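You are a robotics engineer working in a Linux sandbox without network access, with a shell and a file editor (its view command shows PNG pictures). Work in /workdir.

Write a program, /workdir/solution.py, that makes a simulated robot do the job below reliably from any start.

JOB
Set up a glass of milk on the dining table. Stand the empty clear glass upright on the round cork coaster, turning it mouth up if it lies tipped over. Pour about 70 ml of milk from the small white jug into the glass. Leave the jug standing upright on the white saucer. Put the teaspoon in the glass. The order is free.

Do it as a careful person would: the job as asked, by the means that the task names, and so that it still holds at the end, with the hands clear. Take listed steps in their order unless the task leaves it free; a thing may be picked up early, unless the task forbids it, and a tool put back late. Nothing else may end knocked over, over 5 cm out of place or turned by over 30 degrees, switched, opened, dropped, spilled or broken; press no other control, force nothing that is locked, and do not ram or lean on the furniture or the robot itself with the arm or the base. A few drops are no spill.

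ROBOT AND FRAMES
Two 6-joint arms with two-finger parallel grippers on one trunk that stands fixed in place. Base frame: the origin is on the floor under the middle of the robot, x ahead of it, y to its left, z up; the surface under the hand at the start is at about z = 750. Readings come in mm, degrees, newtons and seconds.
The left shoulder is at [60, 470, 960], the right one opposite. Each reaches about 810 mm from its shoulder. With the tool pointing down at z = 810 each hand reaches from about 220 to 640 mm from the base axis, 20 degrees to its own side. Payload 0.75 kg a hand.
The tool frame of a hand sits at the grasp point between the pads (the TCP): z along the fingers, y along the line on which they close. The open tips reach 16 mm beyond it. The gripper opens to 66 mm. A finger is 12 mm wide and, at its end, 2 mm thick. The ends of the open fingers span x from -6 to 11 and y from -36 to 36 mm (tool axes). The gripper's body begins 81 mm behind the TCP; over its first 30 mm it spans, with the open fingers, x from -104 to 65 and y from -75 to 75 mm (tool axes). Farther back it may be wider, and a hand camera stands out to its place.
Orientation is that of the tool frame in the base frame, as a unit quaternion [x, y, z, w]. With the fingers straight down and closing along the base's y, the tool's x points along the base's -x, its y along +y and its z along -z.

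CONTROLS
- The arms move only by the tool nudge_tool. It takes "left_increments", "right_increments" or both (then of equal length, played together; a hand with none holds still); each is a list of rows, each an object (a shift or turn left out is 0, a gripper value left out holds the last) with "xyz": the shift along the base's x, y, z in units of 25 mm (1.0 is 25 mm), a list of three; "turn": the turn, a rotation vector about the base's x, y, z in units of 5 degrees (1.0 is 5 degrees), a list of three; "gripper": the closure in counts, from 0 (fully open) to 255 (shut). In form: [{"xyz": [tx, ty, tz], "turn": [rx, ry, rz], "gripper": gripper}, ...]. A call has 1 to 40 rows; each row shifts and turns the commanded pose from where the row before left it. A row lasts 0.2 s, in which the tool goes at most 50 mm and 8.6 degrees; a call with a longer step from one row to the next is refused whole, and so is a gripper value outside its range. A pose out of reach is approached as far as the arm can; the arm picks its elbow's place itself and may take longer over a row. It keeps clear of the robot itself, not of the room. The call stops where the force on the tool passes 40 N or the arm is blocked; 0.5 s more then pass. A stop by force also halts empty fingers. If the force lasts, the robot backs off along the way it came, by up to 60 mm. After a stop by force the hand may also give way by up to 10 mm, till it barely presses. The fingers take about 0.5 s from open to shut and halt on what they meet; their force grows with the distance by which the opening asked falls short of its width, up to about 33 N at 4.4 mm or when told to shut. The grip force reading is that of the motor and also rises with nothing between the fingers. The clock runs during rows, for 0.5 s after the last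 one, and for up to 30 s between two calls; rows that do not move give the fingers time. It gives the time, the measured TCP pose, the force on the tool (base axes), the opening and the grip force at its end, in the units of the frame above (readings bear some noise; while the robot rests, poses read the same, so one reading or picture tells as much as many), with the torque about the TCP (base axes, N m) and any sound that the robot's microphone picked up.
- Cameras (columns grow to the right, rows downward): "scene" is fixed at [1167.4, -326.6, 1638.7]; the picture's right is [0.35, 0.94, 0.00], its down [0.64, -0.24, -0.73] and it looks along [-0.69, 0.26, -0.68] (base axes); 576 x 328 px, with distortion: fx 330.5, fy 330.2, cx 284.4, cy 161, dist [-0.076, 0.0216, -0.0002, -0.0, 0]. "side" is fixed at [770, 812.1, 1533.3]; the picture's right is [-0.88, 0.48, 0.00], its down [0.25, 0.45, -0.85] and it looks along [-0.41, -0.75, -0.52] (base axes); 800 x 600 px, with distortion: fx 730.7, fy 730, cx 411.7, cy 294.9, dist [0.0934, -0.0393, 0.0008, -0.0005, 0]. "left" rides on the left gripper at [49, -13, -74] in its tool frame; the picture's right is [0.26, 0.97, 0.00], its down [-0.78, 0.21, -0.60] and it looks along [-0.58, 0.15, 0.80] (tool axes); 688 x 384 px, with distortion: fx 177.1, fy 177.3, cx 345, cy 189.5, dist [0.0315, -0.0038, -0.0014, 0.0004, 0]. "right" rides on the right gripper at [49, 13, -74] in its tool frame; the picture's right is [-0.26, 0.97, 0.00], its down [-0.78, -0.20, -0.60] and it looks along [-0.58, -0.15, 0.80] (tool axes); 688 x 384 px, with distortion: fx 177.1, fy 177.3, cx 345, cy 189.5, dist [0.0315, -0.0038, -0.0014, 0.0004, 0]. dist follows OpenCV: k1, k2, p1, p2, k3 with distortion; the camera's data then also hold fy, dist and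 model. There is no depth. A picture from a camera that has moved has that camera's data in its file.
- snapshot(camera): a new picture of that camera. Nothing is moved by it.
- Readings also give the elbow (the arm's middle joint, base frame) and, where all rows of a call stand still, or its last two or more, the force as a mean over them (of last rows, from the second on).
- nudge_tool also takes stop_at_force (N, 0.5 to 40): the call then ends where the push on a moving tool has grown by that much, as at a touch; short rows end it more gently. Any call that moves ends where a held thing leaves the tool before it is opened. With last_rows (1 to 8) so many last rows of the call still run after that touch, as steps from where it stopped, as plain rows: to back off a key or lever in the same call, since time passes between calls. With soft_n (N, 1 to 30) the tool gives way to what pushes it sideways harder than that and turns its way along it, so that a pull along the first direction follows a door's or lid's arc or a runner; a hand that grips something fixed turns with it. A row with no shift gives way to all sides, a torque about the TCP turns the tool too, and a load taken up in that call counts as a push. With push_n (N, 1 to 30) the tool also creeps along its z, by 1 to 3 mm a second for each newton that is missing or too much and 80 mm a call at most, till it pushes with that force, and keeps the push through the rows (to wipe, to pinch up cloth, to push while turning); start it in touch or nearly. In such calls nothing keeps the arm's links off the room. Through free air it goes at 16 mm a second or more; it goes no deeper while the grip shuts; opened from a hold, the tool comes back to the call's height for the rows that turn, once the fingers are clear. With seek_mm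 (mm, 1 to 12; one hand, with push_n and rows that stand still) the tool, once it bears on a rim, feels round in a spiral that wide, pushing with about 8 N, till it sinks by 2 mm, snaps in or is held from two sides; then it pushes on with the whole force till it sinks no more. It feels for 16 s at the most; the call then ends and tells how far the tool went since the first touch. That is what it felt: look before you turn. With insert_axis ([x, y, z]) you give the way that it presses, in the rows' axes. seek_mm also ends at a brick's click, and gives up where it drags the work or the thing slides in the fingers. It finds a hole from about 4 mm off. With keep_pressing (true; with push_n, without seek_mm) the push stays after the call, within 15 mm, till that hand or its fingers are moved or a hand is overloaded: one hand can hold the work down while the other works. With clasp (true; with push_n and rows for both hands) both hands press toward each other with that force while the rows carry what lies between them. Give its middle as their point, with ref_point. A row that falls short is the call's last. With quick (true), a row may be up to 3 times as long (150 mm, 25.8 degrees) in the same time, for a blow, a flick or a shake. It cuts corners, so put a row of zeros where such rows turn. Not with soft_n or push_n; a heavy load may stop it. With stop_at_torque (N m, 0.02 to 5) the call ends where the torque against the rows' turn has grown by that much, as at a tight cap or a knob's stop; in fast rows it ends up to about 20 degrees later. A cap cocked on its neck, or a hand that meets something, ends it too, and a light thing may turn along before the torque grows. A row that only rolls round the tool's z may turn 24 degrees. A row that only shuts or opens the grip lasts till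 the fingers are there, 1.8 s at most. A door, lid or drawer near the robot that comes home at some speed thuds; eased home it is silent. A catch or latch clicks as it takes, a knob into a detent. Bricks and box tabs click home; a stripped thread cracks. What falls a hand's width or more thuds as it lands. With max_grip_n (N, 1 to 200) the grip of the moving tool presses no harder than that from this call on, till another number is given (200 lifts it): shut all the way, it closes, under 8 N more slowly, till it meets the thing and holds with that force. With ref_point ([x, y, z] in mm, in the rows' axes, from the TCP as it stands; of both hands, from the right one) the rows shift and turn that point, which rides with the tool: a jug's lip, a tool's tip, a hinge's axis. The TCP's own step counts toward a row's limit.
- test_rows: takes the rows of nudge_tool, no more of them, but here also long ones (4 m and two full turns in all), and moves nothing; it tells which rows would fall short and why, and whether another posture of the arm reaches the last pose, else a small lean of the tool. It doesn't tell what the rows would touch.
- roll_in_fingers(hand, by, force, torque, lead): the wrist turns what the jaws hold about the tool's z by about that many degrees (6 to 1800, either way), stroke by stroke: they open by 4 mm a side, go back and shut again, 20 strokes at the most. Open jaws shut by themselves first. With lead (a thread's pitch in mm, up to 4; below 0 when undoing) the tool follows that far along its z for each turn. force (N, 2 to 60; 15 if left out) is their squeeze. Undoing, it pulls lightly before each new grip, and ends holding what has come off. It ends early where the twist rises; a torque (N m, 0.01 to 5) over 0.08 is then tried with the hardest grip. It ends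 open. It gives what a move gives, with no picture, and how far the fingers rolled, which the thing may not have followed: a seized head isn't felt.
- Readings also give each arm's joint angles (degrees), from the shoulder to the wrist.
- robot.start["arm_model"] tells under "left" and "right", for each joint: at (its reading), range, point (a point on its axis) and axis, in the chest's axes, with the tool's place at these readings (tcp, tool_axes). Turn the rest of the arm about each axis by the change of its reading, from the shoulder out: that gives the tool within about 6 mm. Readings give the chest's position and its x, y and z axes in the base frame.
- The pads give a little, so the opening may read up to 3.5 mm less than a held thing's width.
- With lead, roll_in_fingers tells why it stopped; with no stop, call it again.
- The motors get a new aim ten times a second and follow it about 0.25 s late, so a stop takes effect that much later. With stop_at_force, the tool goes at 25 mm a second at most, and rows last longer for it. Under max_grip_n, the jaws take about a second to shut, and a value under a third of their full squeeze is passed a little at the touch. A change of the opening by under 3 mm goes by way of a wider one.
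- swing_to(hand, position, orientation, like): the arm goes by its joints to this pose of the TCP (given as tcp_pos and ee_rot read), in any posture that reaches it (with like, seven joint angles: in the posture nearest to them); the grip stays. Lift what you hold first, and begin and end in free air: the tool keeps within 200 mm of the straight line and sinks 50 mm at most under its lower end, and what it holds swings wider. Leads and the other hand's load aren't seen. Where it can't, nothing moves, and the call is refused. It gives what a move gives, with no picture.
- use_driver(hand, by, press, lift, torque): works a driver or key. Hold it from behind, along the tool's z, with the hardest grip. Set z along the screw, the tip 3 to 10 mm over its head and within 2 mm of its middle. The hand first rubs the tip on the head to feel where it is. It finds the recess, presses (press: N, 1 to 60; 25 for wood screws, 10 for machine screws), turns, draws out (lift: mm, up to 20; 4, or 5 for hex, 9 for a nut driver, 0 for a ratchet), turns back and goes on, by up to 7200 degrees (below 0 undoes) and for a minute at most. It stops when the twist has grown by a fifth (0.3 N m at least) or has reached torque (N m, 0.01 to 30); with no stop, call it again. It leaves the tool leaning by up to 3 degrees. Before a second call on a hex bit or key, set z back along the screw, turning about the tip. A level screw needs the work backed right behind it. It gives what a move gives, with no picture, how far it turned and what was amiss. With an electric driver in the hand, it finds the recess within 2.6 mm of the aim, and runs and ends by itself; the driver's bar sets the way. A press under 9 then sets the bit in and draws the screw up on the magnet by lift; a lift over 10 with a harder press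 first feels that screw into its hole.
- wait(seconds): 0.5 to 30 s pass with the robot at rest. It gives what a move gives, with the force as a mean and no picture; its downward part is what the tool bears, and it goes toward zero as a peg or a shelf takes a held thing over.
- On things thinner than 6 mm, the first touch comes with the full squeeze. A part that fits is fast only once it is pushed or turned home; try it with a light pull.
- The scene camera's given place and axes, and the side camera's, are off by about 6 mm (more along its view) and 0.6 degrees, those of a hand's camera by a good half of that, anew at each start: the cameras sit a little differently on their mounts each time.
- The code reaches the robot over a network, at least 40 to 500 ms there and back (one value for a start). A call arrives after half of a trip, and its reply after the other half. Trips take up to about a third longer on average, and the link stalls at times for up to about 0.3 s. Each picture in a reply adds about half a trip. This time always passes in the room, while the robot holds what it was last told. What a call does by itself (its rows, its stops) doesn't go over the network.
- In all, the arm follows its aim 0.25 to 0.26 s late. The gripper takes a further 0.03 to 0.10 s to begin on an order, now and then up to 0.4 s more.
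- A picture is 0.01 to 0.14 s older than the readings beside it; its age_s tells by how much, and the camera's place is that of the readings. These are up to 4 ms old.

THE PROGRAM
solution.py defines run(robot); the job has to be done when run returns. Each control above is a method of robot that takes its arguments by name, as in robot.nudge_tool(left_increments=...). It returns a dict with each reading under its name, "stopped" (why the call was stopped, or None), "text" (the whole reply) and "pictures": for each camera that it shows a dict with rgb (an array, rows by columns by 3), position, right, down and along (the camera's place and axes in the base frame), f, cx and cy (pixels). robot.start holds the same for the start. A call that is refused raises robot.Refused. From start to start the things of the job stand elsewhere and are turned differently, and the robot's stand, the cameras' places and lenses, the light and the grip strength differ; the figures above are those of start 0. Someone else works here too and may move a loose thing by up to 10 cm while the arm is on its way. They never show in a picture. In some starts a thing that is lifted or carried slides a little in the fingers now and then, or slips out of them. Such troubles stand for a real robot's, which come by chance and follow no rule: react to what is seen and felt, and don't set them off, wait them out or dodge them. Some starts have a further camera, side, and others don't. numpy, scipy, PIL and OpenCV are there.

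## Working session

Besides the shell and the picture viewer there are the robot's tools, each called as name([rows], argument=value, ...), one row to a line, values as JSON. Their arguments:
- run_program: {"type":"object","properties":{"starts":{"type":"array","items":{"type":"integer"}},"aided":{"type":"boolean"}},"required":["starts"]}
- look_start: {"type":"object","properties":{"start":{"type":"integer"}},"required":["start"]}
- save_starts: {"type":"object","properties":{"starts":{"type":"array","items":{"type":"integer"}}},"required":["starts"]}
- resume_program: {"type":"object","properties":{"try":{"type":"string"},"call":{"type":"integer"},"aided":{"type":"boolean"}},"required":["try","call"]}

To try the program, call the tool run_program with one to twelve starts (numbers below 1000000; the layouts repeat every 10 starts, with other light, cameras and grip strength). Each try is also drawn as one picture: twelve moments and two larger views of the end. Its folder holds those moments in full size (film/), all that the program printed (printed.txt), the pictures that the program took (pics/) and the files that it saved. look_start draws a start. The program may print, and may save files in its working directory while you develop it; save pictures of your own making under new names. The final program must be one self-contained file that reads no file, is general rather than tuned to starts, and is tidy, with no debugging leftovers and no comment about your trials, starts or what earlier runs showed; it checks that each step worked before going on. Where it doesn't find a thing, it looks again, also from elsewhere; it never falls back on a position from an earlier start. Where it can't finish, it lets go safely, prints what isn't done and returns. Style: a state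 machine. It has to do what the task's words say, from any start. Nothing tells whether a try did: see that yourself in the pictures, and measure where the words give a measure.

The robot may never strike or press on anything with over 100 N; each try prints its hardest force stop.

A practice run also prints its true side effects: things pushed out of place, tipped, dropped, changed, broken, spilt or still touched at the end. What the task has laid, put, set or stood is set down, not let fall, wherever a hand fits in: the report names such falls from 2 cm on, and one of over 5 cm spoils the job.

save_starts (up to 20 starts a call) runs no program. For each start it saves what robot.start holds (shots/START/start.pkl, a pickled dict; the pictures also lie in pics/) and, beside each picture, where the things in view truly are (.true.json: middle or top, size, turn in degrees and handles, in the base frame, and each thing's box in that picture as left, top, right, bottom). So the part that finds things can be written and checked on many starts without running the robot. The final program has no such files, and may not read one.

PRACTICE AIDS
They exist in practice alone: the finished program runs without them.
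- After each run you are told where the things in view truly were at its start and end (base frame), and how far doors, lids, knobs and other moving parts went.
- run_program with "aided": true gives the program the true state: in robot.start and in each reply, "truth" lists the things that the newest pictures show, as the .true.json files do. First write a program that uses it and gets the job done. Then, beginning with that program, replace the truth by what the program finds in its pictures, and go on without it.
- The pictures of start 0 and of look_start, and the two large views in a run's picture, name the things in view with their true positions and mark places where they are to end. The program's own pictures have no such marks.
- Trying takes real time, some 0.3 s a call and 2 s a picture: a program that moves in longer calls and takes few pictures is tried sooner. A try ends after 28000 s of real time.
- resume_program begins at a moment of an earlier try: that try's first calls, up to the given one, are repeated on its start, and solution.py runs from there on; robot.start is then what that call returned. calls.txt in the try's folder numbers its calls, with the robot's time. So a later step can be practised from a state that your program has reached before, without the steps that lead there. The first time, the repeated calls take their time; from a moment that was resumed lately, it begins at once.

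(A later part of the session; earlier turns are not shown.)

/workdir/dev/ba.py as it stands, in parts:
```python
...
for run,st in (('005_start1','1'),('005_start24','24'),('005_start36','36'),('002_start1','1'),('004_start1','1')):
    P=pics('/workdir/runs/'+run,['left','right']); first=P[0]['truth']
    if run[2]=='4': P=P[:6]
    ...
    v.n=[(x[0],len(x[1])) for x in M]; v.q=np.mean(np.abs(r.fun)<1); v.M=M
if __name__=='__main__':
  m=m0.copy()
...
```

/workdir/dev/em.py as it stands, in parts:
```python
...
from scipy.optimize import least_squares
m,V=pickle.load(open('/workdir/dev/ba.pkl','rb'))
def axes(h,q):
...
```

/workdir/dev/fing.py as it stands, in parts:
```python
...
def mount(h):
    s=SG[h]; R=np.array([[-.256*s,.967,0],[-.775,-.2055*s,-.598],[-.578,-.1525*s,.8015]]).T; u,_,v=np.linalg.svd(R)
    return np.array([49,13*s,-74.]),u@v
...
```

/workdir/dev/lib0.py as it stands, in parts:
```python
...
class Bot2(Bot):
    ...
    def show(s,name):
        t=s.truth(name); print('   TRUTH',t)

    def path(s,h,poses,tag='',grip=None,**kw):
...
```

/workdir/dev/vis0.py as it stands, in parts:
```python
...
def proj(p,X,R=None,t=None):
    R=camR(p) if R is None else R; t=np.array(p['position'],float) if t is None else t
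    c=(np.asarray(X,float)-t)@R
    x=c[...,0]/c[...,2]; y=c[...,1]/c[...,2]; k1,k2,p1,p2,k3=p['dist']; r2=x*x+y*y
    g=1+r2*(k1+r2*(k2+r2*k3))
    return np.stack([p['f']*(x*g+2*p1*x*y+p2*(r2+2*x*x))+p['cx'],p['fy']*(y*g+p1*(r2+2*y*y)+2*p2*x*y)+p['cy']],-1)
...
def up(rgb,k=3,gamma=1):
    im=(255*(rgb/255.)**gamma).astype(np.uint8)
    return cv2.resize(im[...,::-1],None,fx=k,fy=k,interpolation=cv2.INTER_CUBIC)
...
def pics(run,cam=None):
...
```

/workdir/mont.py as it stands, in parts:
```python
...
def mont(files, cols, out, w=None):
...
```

View /workdir/viz/a.png

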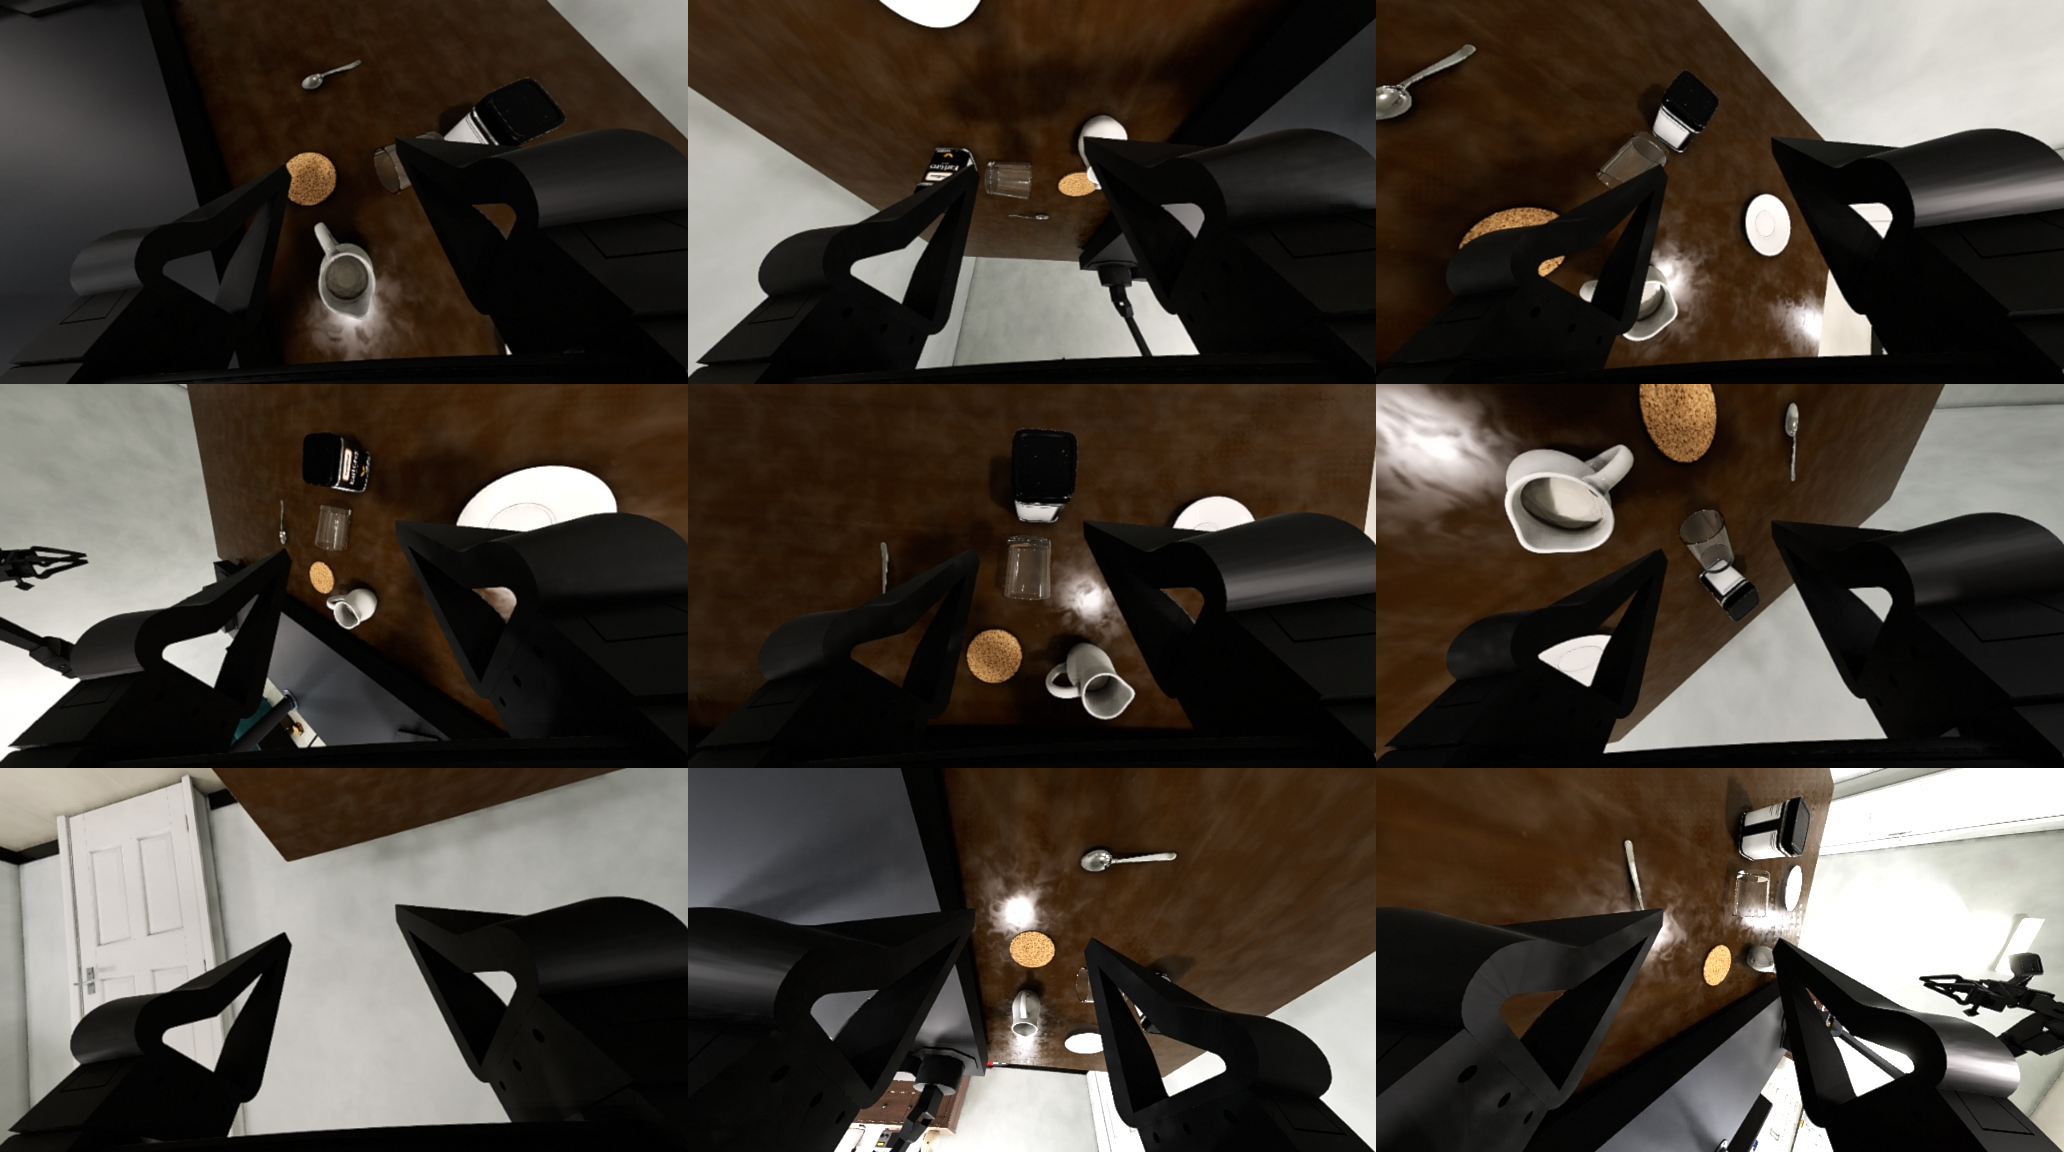

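```bash
cd /workdir; cat > src/a_base.py <<'E'
import itertools
import time

import cv2
import numpy as np
from scipy import ndimage
from scipy.optimize import least_squares
from scipy.spatial import ConvexHull
from scipy.spatial.transform import Rotation

UP = np.array([0.0, 0.0, 1.0])
TABLE = 750.0


class Setback(Exception):
    """A step did not turn out as planned."""


# ---------------------------------------------------------------- geometry

def unit(v):
    v = np.asarray(v, float)
    return v / np.maximum(np.linalg.norm(v, axis=-1, keepdims=True), 1e-9)


def wrap(degrees):
    return (degrees + 180.0) % 360.0 - 180.0


def heading(v):
    return np.degrees(np.arctan2(v[1], v[0]))


def towards(degrees):
    return np.array([np.cos(np.radians(degrees)), np.sin(np.radians(degrees)), 0.0])


def apart(a, b):
    """Level distance between two points."""
    return float(np.hypot(a[0] - b[0], a[1] - b[1]))


def turn(vector):
    """Rotation matrix of a rotation vector in degrees."""
    return cv2.Rodrigues(np.radians(np.asarray(vector, float)))[0]


def turn_vector(matrix):
    return Rotation.from_matrix(matrix).as_rotvec(degrees=True)


def rot_x(degrees):
    return turn([degrees, 0.0, 0.0])


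def rot_y(degrees):
    return turn([0.0, degrees, 0.0])


def rot_z(degrees):
    return turn([0.0, 0.0, degrees])


def pointing(yaw, lean=0.0, roll=0.0):
    """Tool orientation whose z leans from straight down towards the heading yaw."""
    return rot_z(yaw) @ rot_y(180.0 - lean) @ rot_z(roll)


class Pose:
    """A rigid placement: position p in mm and rotation matrix R."""

    def __init__(self, p=(0.0, 0.0, 0.0), R=None):
        self.p = np.array(p, float)
        self.R = np.eye(3) if R is None else R

    def __matmul__(self, other):
        return Pose(self.p + self.R @ other.p, self.R @ other.R)

    def __call__(self, points):
        return np.asarray(points, float) @ self.R.T + self.p

    def inverse(self):
        return Pose(-self.R.T @ self.p, self.R.T)

    def shifted(self, shift):
        return Pose(self.p + shift, self.R)

    def turned(self, vector, about=None):
        about = self.p if about is None else about
        R = turn(vector)
        return Pose(about + R @ (self.p - about), R @ self.R)

    def nudged(self, twist):
        """The pose after a shift and a turn about its own origin, six numbers in all."""
        return Pose(self.p + twist[:3], turn(twist[3:]) @ self.R)

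    def twist_to(self, other):
        return np.r_[other.p - self.p, turn_vector(other.R @ self.R.T)]

    def gap(self, other):
        """Distance in mm and angle in degrees to another pose."""
        twist = self.twist_to(other)
        return np.linalg.norm(twist[:3]), np.linalg.norm(twist[3:])

    def line_to(self, other, step=20.0, angle=5.0):
        """Evenly spaced poses up to and including the other one."""
        length, sweep = self.gap(other)
        count = int(np.ceil(max(length / step, sweep / angle, 1.0)))
        twist = self.twist_to(other)
        return [self.nudged(twist * k / count) for k in range(1, count + 1)]

    @property
    def yaw(self):
        return heading(self.R[:, 0])

    @property
    def tilt(self):
        return np.degrees(np.arccos(np.clip(self.R[2, 2], -1.0, 1.0)))


def ring(radius, z, count=36):
    angle = np.linspace(0.0, 2 * np.pi, count, endpoint=False)
    return np.c_[radius * np.cos(angle), radius * np.sin(angle), np.full(count, float(z))]


def loft(sections):
    """The convex pieces between successive sections of a shape."""
    return [np.vstack(pair) for pair in zip(sections, sections[1:])]
E
cat > src/b_arm.py <<'E'


# ---------------------------------------------------------------- arms

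UPPER_ARM = np.array([60.0, 0.0, 300.0])
FOREARM, HAND_LENGTH, WRIST_REACH = 300.0, 200.0, 598.0
JOINT_LOW = np.array([-168.0, -98.0, 10.0, -166.0, 14.0, -166.0])
JOINT_HIGH = np.array([168.0, 66.0, 168.0, 166.0, 121.0, 166.0])
FULL_OPENING = 66.0


class Arm:
    """One arm in terms of its readings: kinematics, and moves that allow for the play of its joints."""

    def __init__(self, robot, side):
        self.robot, self.side = robot, side
        self.sign = 1.0 if side == 'right' else -1.0
        self.shoulder = np.array([60.0, -470.0 * self.sign, 960.0])
        self.take(robot.start)
        self.aim, self.command, self.wanted = self.reading, self.q, self.q
        self.way, self.bias = np.zeros(6), np.zeros(6)

    def take(self, reply):
        """Keeps this arm's readings from a reply."""
        name = self.side + '_'
        self.reading = Pose(reply[name + 'tcp_pos'], Rotation.from_quat(reply[name + 'ee_rot']).as_matrix())
        self.width = reply[name + 'gripper_width']
        self.squeeze = reply[name + 'grasp_force']
        s = self.sign
        angles = np.delete(reply[name + 'joint angles'], 2) * [s, 1, 1, s, 1, s]
        fine = self.joints(self.reading)
        self.q = fine if np.abs(fine - angles).max() < 2.0 else angles

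    def chain(self, q):
        """Elbow, wrist, the six joint axes and the tool pose at these joint angles."""
        waist = rot_z(q[0])
        elbow = self.shoulder + waist @ rot_y(q[1]) @ UPPER_ARM
        forearm = waist @ rot_y(q[1] + q[2])
        wrist = elbow + FOREARM * forearm[:, 2]
        rolled = forearm @ rot_z(q[3])
        R = rolled @ rot_y(q[4]) @ rot_z(q[5])
        axes = np.array([UP, waist[:, 1], waist[:, 1], forearm[:, 2], rolled[:, 1], R[:, 2]])
        return elbow, wrist, axes, Pose(wrist + HAND_LENGTH * R[:, 2], R)

    def forward(self, q):
        return self.chain(q)[3]

    def joints(self, pose):
        """Joint angles for a tool pose, whether or not they are within reach."""
        w = pose.p - HAND_LENGTH * pose.R[:, 2] - self.shoulder
        upper, span = np.linalg.norm(UPPER_ARM), np.linalg.norm(w)
        kink = np.degrees(np.arctan2(UPPER_ARM[0], UPPER_ARM[2]))
        slope = np.degrees(np.arctan2(np.hypot(w[0], w[1]), w[2]))
        bend = (span ** 2 + np.array([1, -1]) * (upper ** 2 - FOREARM ** 2)) / (2 * span * np.array([upper, FOREARM]))
        rise, drop = np.degrees(np.arccos(np.clip(bend, -1.0, 1.0)))
        M = (rot_z(heading(w)) @ rot_y(slope + drop)).T @ pose.R
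        wrist = np.arctan2(M[1, 2], M[0, 2]), np.arccos(np.clip(M[2, 2], -1.0, 1.0)), np.arctan2(M[2, 1], -M[2, 0])
        return np.r_[heading(w), slope - rise - kink, rise + drop + kink, np.degrees(wrist)]

    def slack(self, q):
        """Degrees left to the nearest limit of a joint or of the reach; below zero beyond one."""
        straight = np.degrees(np.arctan2(UPPER_ARM[0], UPPER_ARM[2]) + 2 * np.arccos(WRIST_REACH / 606.0))
        return min((q - JOINT_LOW).min(), (JOINT_HIGH - q).min(), q[2] - straight)

    def play(self, q):
        """How far each joint's command has to swing before the joint reverses."""
        elbow, wrist, _, tool = self.chain(q)
        lever = apart(0.2 * elbow + 0.45 * wrist + 0.35 * tool.p, self.shoulder)
        return np.array([0.28, 0.55 + 0.0034 * lever, 0.72, 0.28, 0.4, 0.28])

    def run(self, path, grip=None, **options):
        """Sends the joints through a list of wanted readings, leading each one by its friction."""
        rows, before = [], self.q
        for q in path:
            step = q - self.wanted
            self.way = np.where(np.abs(step) > 0.03, np.sign(step), self.way)
            self.wanted = q
            self.command = q + self.bias + self.way * self.play(q) / 2
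            for pose in self.aim.line_to(self.forward(self.command), 45.0, 8.0):
                twist = self.aim.twist_to(pose)
                rows.append({'xyz': (twist[:3] / 25).tolist(), 'turn': (twist[3:] / 5).tolist()})
                self.aim = pose
        self.send(rows, grip, **options)
        self.learn(before)

    def learn(self, before):
        """Splits the lead of the command over the reading into friction and sag."""
        lead, half = self.command - self.q, self.play(self.q) / 2
        driven = np.abs(self.wanted - before) > 0.05
        bias = np.where(driven, lead - self.way * half, np.clip(self.bias, lead - half, lead + half))
        self.bias = np.clip(bias, -5.0, 5.0)

    def send(self, rows, grip=None, **options):
        if grip is not None:
            closure = int(round(np.clip(255 * (1 - grip / FULL_OPENING), 0, 255)))
            rows = [dict(row, gripper=closure) for row in rows]
        for first in range(0, len(rows), 40):
            try:
                reply = self.robot.nudge_tool(**{self.side + '_increments': rows[first:first + 40]}, **options)
            except self.robot.Refused as refusal:
                raise Setback(f'the {self.side} arm refused a move: {refusal}')
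            self.take(reply)
            if reply['stopped']:
                self.aim, self.command, self.wanted = self.reading, self.q, self.q
                self.way = np.zeros(6)
                raise Setback(f'the {self.side} arm was stopped: {reply["stopped"]}')

    def settle(self, within=1.0, tries=5):
        """Corrects the command until the reading is the wanted one; returns what is left, in mm."""
        goal = self.wanted
        for attempt in range(tries + 1):
            length, angle = self.reading.gap(self.forward(goal))
            miss = max(length, 1.2 * angle)
            if miss < within or attempt == tries:
                return miss
            if miss > 45.0:
                raise Setback(f'the {self.side} arm is held back')
            worth = np.abs(goal - self.q) > within * np.array([0.05, 0.06, 0.07, 0.2, 0.15, 0.3])
            self.wanted = np.where(worth, self.q, goal)
            self.run([goal])

    def grip(self, opening, **options):
        self.send([{'xyz': [0, 0, 0]}] * 3, opening, **options)
E
cat > src/c_shapes.py <<'E'


# ---------------------------------------------------------------- shapes, each in its own frame with z up

JUG_HEIGHTS = np.array([0, 5.9, 13.9, 21.8, 29.7, 37.7, 47.6, 57.5, 67.4, 75.3, 83.2, 91.2, 99.1])
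JUG_RADII = np.array([27.3, 30.1, 32.9, 35.5, 37.4, 37.8, 36.5, 34.2, 31.7, 30.2, 29.9, 30.7, 31.4])
JUG_LIP = np.array([-39.5, 0.0, 99.1])
GLASS_HEIGHT, GLASS_RIM, GLASS_FOOT, GLASS_FLOOR, GLASS_WALL = 92.0, 39.3, 33.5, 12.0, 2.5
COASTER_RADIUS, COASTER_TOP = 49.2, 6.0
SAUCER_RADIUS, SAUCER_RIM, SAUCER_WELL = 75.3, 18.3, 6.0


def jug_parts():
    """The jug, with its handle along x and its spout opposite."""
    angle = np.r_[np.arange(-180, -60, 12), np.arange(-60, 60, 6), np.arange(60, 180, 12)]
    body = []
    for z, radius in zip(JUG_HEIGHTS, JUG_RADII):
        r = radius + 8.1 * max(0.0, (z - 75.2) / 23.9) ** 0.84 * np.exp(-(angle / 19.0) ** 2)
        body.append(np.c_[-r * np.cos(np.radians(angle)), r * np.sin(np.radians(angle)), np.full(len(r), z)])
    sweep = np.radians([122, 95, 70, 45, 20, -5, -30, -55, -80, -108])
    reach = np.array([27.8, 26.8, 28.0, 29.1, 28.9, 27.3, 25.0, 25.8, 30.0, 36.5])
    spine = np.c_[44 + reach * np.cos(sweep), 0 * sweep, 60 + reach * np.sin(sweep)]
    across = np.cross(unit(np.gradient(spine, axis=0)), [0, 1, 0])
    oval = ring(1.0, 0.0, 12)
    oval = np.sign(oval) * np.abs(oval) ** 0.7
    handle = [p + 4.0 * oval[:, :1] * n + 6.7 * oval[:, 1:2] * [0, 1, 0] for p, n in zip(spine, across)]
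    return loft(body) + loft(handle)


FINGER_PARTS = [
    np.array([[x, y, z] for z, xs, ys in ((17.5, (-2, 11), (-1, 2.5)), (-55, (-25, 25.5), (4, 29)))
              for x in xs for y in ys]),
    np.array([[x, y, z] for x, z in ((14, -30), (26, -46), (32, -52), (33.5, -59), (29, -68), (20, -95),
                                     (-28, -95), (-25, -55)) for y in (3, 27)])]
FINGER_PLANES = [ConvexHull(part).equations for part in FINGER_PARTS]
FINGER_EDGES = np.vstack([np.linspace([10.0, 1.4, 13.7], [19.3, 18.3, -30.0], 14),
                          np.linspace([-1.7, 0.3, 11.6], [-22.0, 5.4, -50.0], 14),
                          np.linspace([7.0, 0.0, 15.7], [1.9, 0.0, 15.1], 5)])


def both_fingers(points, width):
    """Points of one finger, placed for this opening and mirrored onto the other."""
    points = points + [0.0, width / 2, 0.0]
    return np.vstack([points, points * [1, -1, 1]])
E

```

```text
(no output)
```

```bash
cd /workdir; cat > src/d_view.py <<'E'


# ---------------------------------------------------------------- pictures

def camera_pose(picture):
    u, _, v = np.linalg.svd(np.array([picture['right'], picture['down'], picture['along']], float).T)
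    return Pose(picture['position'], u @ v)


class View:
    """One picture: its lens, its colour channels, and what hides parts of the room in it."""

    def __init__(self, picture, camera):
        self.camera, self.pose = camera, camera.eye
        self.width = camera.width
        self.rgb = np.asarray(picture['rgb'])
        self.focal = np.array([picture['f'], picture.get('fy', picture['f'])])
        self.centre = np.array([picture['cx'], picture['cy']])
        self.dist = np.asarray(picture.get('dist', np.zeros(5)), float)
        rgb = self.rgb.astype(np.float32)
        self.channels = {'white': rgb.min(axis=2), 'red': rgb[..., 0], 'bright': rgb.max(axis=2)}

    def pixels(self, local):
        """Where points given in the camera's frame fall in the picture."""
        depth = np.maximum(local[..., 2], 1e-3)
        x, y = np.clip(local[..., 0] / depth, -2.6, 2.6), np.clip(local[..., 1] / depth, -2.0, 2.0)
        k1, k2, p1, p2, k3 = self.dist
        r2 = np.minimum(x * x + y * y, 6.0)
        gain = 1 + r2 * (k1 + r2 * (k2 + r2 * k3))
        bent = [x * gain + 2 * p1 * x * y + p2 * (r2 + 2 * x * x), y * gain + p1 * (r2 + 2 * y * y) + 2 * p2 * x * y]
        return np.stack(bent, axis=-1) * self.focal + self.centre

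    def project(self, points):
        return self.pixels(self.pose.inverse()(points))

    def on_level(self, pixels, z):
        """The points at height z that these pixels show."""
        matrix = np.array([[self.focal[0], 0, self.centre[0]], [0, self.focal[1], self.centre[1]], [0, 0, 1]])
        flat = cv2.undistortPoints(np.asarray(pixels, float).reshape(-1, 1, 2), matrix, self.dist)[:, 0]
        rays = np.c_[flat, np.ones(len(flat))] @ self.pose.R.T
        return self.pose.p + rays * ((z - self.pose.p[2]) / np.minimum(rays[:, 2:], -1e-3))

    def shows(self, local):
        """Which points of the camera's frame are in the picture and not behind the camera's own fingers."""
        pixels = self.pixels(local)
        limit = np.array(self.rgb.shape[1::-1]) - 4
        seen = (local[:, 2] > 15) & (pixels > 3).all(axis=1) & (pixels < limit).all(axis=1)
        if self.width is not None:
            seen[seen] = ~behind_fingers(self.camera.mount, local[seen], self.width)
        return seen

    def sample(self, channel, pixels):
        grid = pixels.astype(np.float32)
        values = cv2.remap(self.channels[channel], grid[..., 0], grid[..., 1], cv2.INTER_CUBIC,
                           borderMode=cv2.BORDER_REPLICATE)
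        return np.maximum(values, 0.0)

    def silhouette(self, parts, relative, spacing=2.5):
        """Points on the outline of a shape made of convex parts, with their outward normals in the picture."""
        points, normals, places, borders = [np.zeros((0, 3))], [np.zeros((0, 2))], [np.zeros((0, 2))], []
        for number, part in enumerate(parts):
            local = relative(part)
            if local[:, 2].min() < 10:
                continue
            pixels = self.pixels(local)
            corner = cv2.convexHull(pixels.astype(np.float32), returnPoints=False)[:, 0]
            if len(corner) < 3:
                continue
            after = np.roll(corner, -1)
            side = pixels[after] - pixels[corner]
            length = np.linalg.norm(side, axis=1) + 1e-9
            normal = np.c_[side[:, 1], -side[:, 0]] / length[:, None]
            run = np.r_[0, np.cumsum(length)]
            along = np.arange(spacing * (number * 0.618 % 1), min(run[-1], 3000), spacing)
            k = np.searchsorted(run, along, 'right') - 1
            share = (along - run[k]) / length[k]
            a, b = corner[k], after[k]
            in_depth = share * local[a, 2] / (share * local[a, 2] + (1 - share) * local[b, 2])
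            points.append(part[a] + in_depth[:, None] * (part[b] - part[a]))
            normals.append(normal[k])
            places.append(pixels[a] + share[:, None] * side[k])
            borders.append((normal, (normal * pixels[corner]).sum(axis=1)))
        points, normals, places = map(np.vstack, (points, normals, places))
        outer = np.ones(len(points), bool)
        for normal, offset in borders:
            outer[outer] = ((places + 0.6 * normals)[outer] @ normal.T - offset).max(axis=1) > 0
        return points[outer], normals[outer]

    def edges(self, channel, pixels, normals, reach, sense=1):
        """Offset along each normal to the best edge, and its contrast.

        sense 1 asks for an edge that is bright inside, -1 dark inside, 0 either."""
        steps = np.arange(-reach - 2, reach + 2.01, 0.5)
        profile = self.sample(channel, pixels[:, None] + steps[:, None] * normals[:, None])
        slope = -ndimage.gaussian_filter1d(profile, 1.3, axis=1, order=1, mode='nearest')
        slope = slope * sense if sense else np.abs(slope)
        level = ndimage.uniform_filter1d(profile, 9, axis=1, mode='nearest') + 15
        merit = slope / level ** 0.5 * np.exp(-0.5 * (steps / (1.2 * reach)) ** 2)
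        k, row = np.argmax(merit[:, 4:-4], axis=1) + 4, np.arange(len(pixels))
        for _ in range(2):
            k = np.clip(k + (slope[row, k + 1] > slope[row, k]) - 1 * (slope[row, k - 1] > slope[row, k]),
                        1, len(steps) - 2)
        a, b, c = slope[row, k - 1], slope[row, k], slope[row, k + 1]
        peak = np.clip(0.5 * (a - c) / np.minimum(a - 2 * b + c, -1e-6), -1, 1)
        return steps[k] + 0.5 * peak, b / level[row, k]


def behind_planes(origin, points, planes):
    """Which of the lines from origin to the points cross a convex body."""
    start = planes[:, :3] @ origin + planes[:, 3]
    rate = (points - origin) @ planes[:, :3].T
    cut = -start / np.where(np.abs(rate) < 1e-9, 1e-9, rate)
    return np.where(rate < 0, cut, 0).max(axis=1) < np.where(rate >= 0, cut, 1).min(axis=1)


def behind_fingers(mount, local, width):
    points, hidden = mount(local), np.zeros(len(local), bool)
    for mirror, planes in itertools.product(([1, 1, 1], [1, -1, 1]), FINGER_PLANES):
        gap = [0.0, width / 2, 0.0]
        hidden |= behind_planes(mount.p * mirror - gap, points * mirror - gap, planes)
    return hidden


def fit_mount(mount, views):
    """The camera's true place on the hand, from the dark fingers' outline before a bright background."""
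    fields = []
    for view in views:
        grey = cv2.resize(view.rgb.astype(np.float32).mean(axis=2), None, fx=3, fy=3, interpolation=cv2.INTER_CUBIC)
        dark = (grey < 0.6 * np.percentile(grey, 75)).astype(np.uint8)
        distance = cv2.distanceTransform(1 - dark, cv2.DIST_L2, 5) - cv2.distanceTransform(dark, cv2.DIST_L2, 5)
        fields.append(cv2.GaussianBlur(distance, (0, 0), 1.5) / 3)

    def misfit(twist):
        back, misses = mount.nudged(twist).inverse(), []
        for view, field in zip(views, fields):
            pixels = 3 * view.pixels(back(both_fingers(FINGER_EDGES, view.width))) + 1
            misses.append(ndimage.map_coordinates(field, pixels.T[::-1], order=1, mode='nearest'))
        return np.concatenate(misses + [twist[:3] / 10, twist[3:]])

    twist = np.zeros(6)
    for scale in (10.0, 2.0, 0.5):
        twist = least_squares(misfit, twist, loss='soft_l1', f_scale=scale).x
    return mount.nudged(twist), np.mean(np.abs(misfit(twist)) < 1.0)
E
cat > dev/look.py <<'E'
import sys; sys.path[:0]=['/workdir/dev','/workdir']
from vis0 import *; from mont import mont
# close crops of one named thing over logged pictures
def crops(runs,name,n=12,size=70,out='/workdir/viz/a.png',cols=4,gamma=.6,px=480,cams=('left','right')):
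    C=[]
    for run in runs:
        for p in pics('/workdir/runs/'+run,cams):
            t=[t for t in p['truth'] or [] if t['name']==name]
            if not t: continue
            c=np.array(t[0].get('centre',t[0].get('top')),float); d=np.linalg.norm(c-p['position']); uv=proj(p,c)
            if (c-p['position'])@p['along']<50 or not(40<uv[0]<650 and 25<uv[1]<(300 if 300<uv[0]<420 else 140)): continue
            C.append((d,p,uv,(c-p['position'])@p['along']))
    C.sort(key=lambda c:c[0]); ims=[]
    for d,p,uv,z in C[:n]:
        r=size*p['f']/z; M=np.array([[px/2/r,0,px/2-uv[0]*px/2/r],[0,px/2/r,px/2-uv[1]*px/2/r]])
        im=cv2.warpAffine(up(p['rgb'],1,gamma),M,(px,px),flags=cv2.INTER_CUBIC); cv2.putText(im,'%d'%d,(5,15),0,.5,(0,255,0)); ims.append(im)
    mont(ims,cols,out)
if __name__=='__main__': crops(sys.argv[2:],sys.argv[1],size=85)
E
python dev/look.py tumbler 005_start1 005_start24 005_start36 002_start1
```

```text
(no output)
```

View /workdir/viz/a.png

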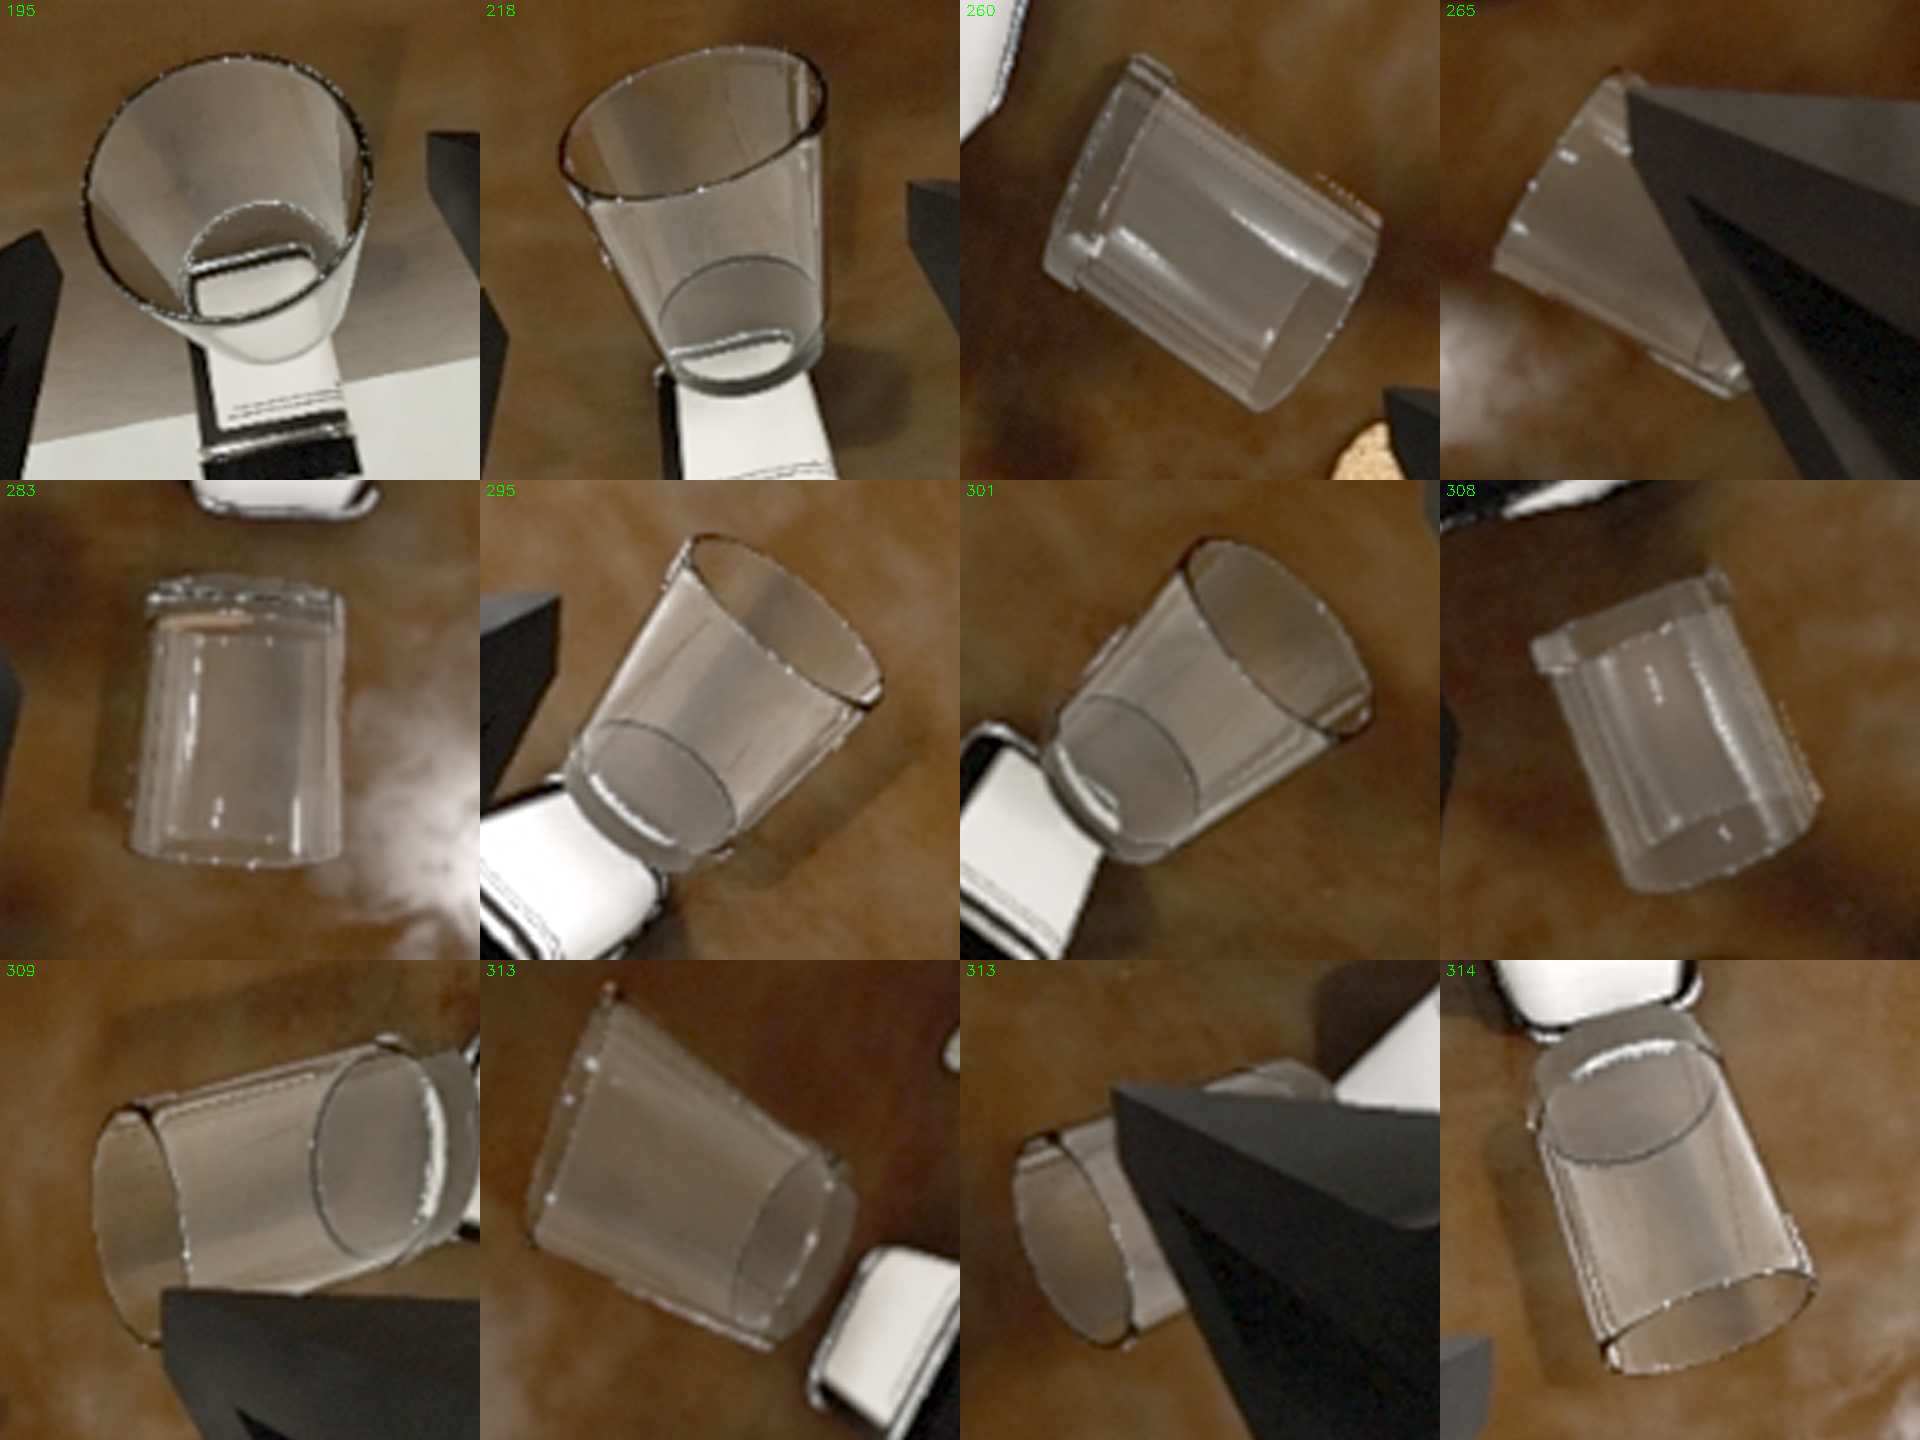

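```bash
cd /workdir; python dev/look.py teaspoon 005_start1 005_start24 005_start36 002_start1; cp viz/a.png viz/b.png; python dev/look.py lid 005_start1 005_start24 005_start36 002_start1; python - <<'E'
import cv2
a=cv2.imread('/workdir/viz/a.png'); cv2.imwrite('/workdir/viz/a.png',cv2.resize(a,None,fx=.6,fy=.6,interpolation=cv2.INTER_AREA))
b=cv2.imread('/workdir/viz/b.png'); cv2.imwrite('/workdir/viz/b.png',b[:960])
E
```

```text
(no output)
```

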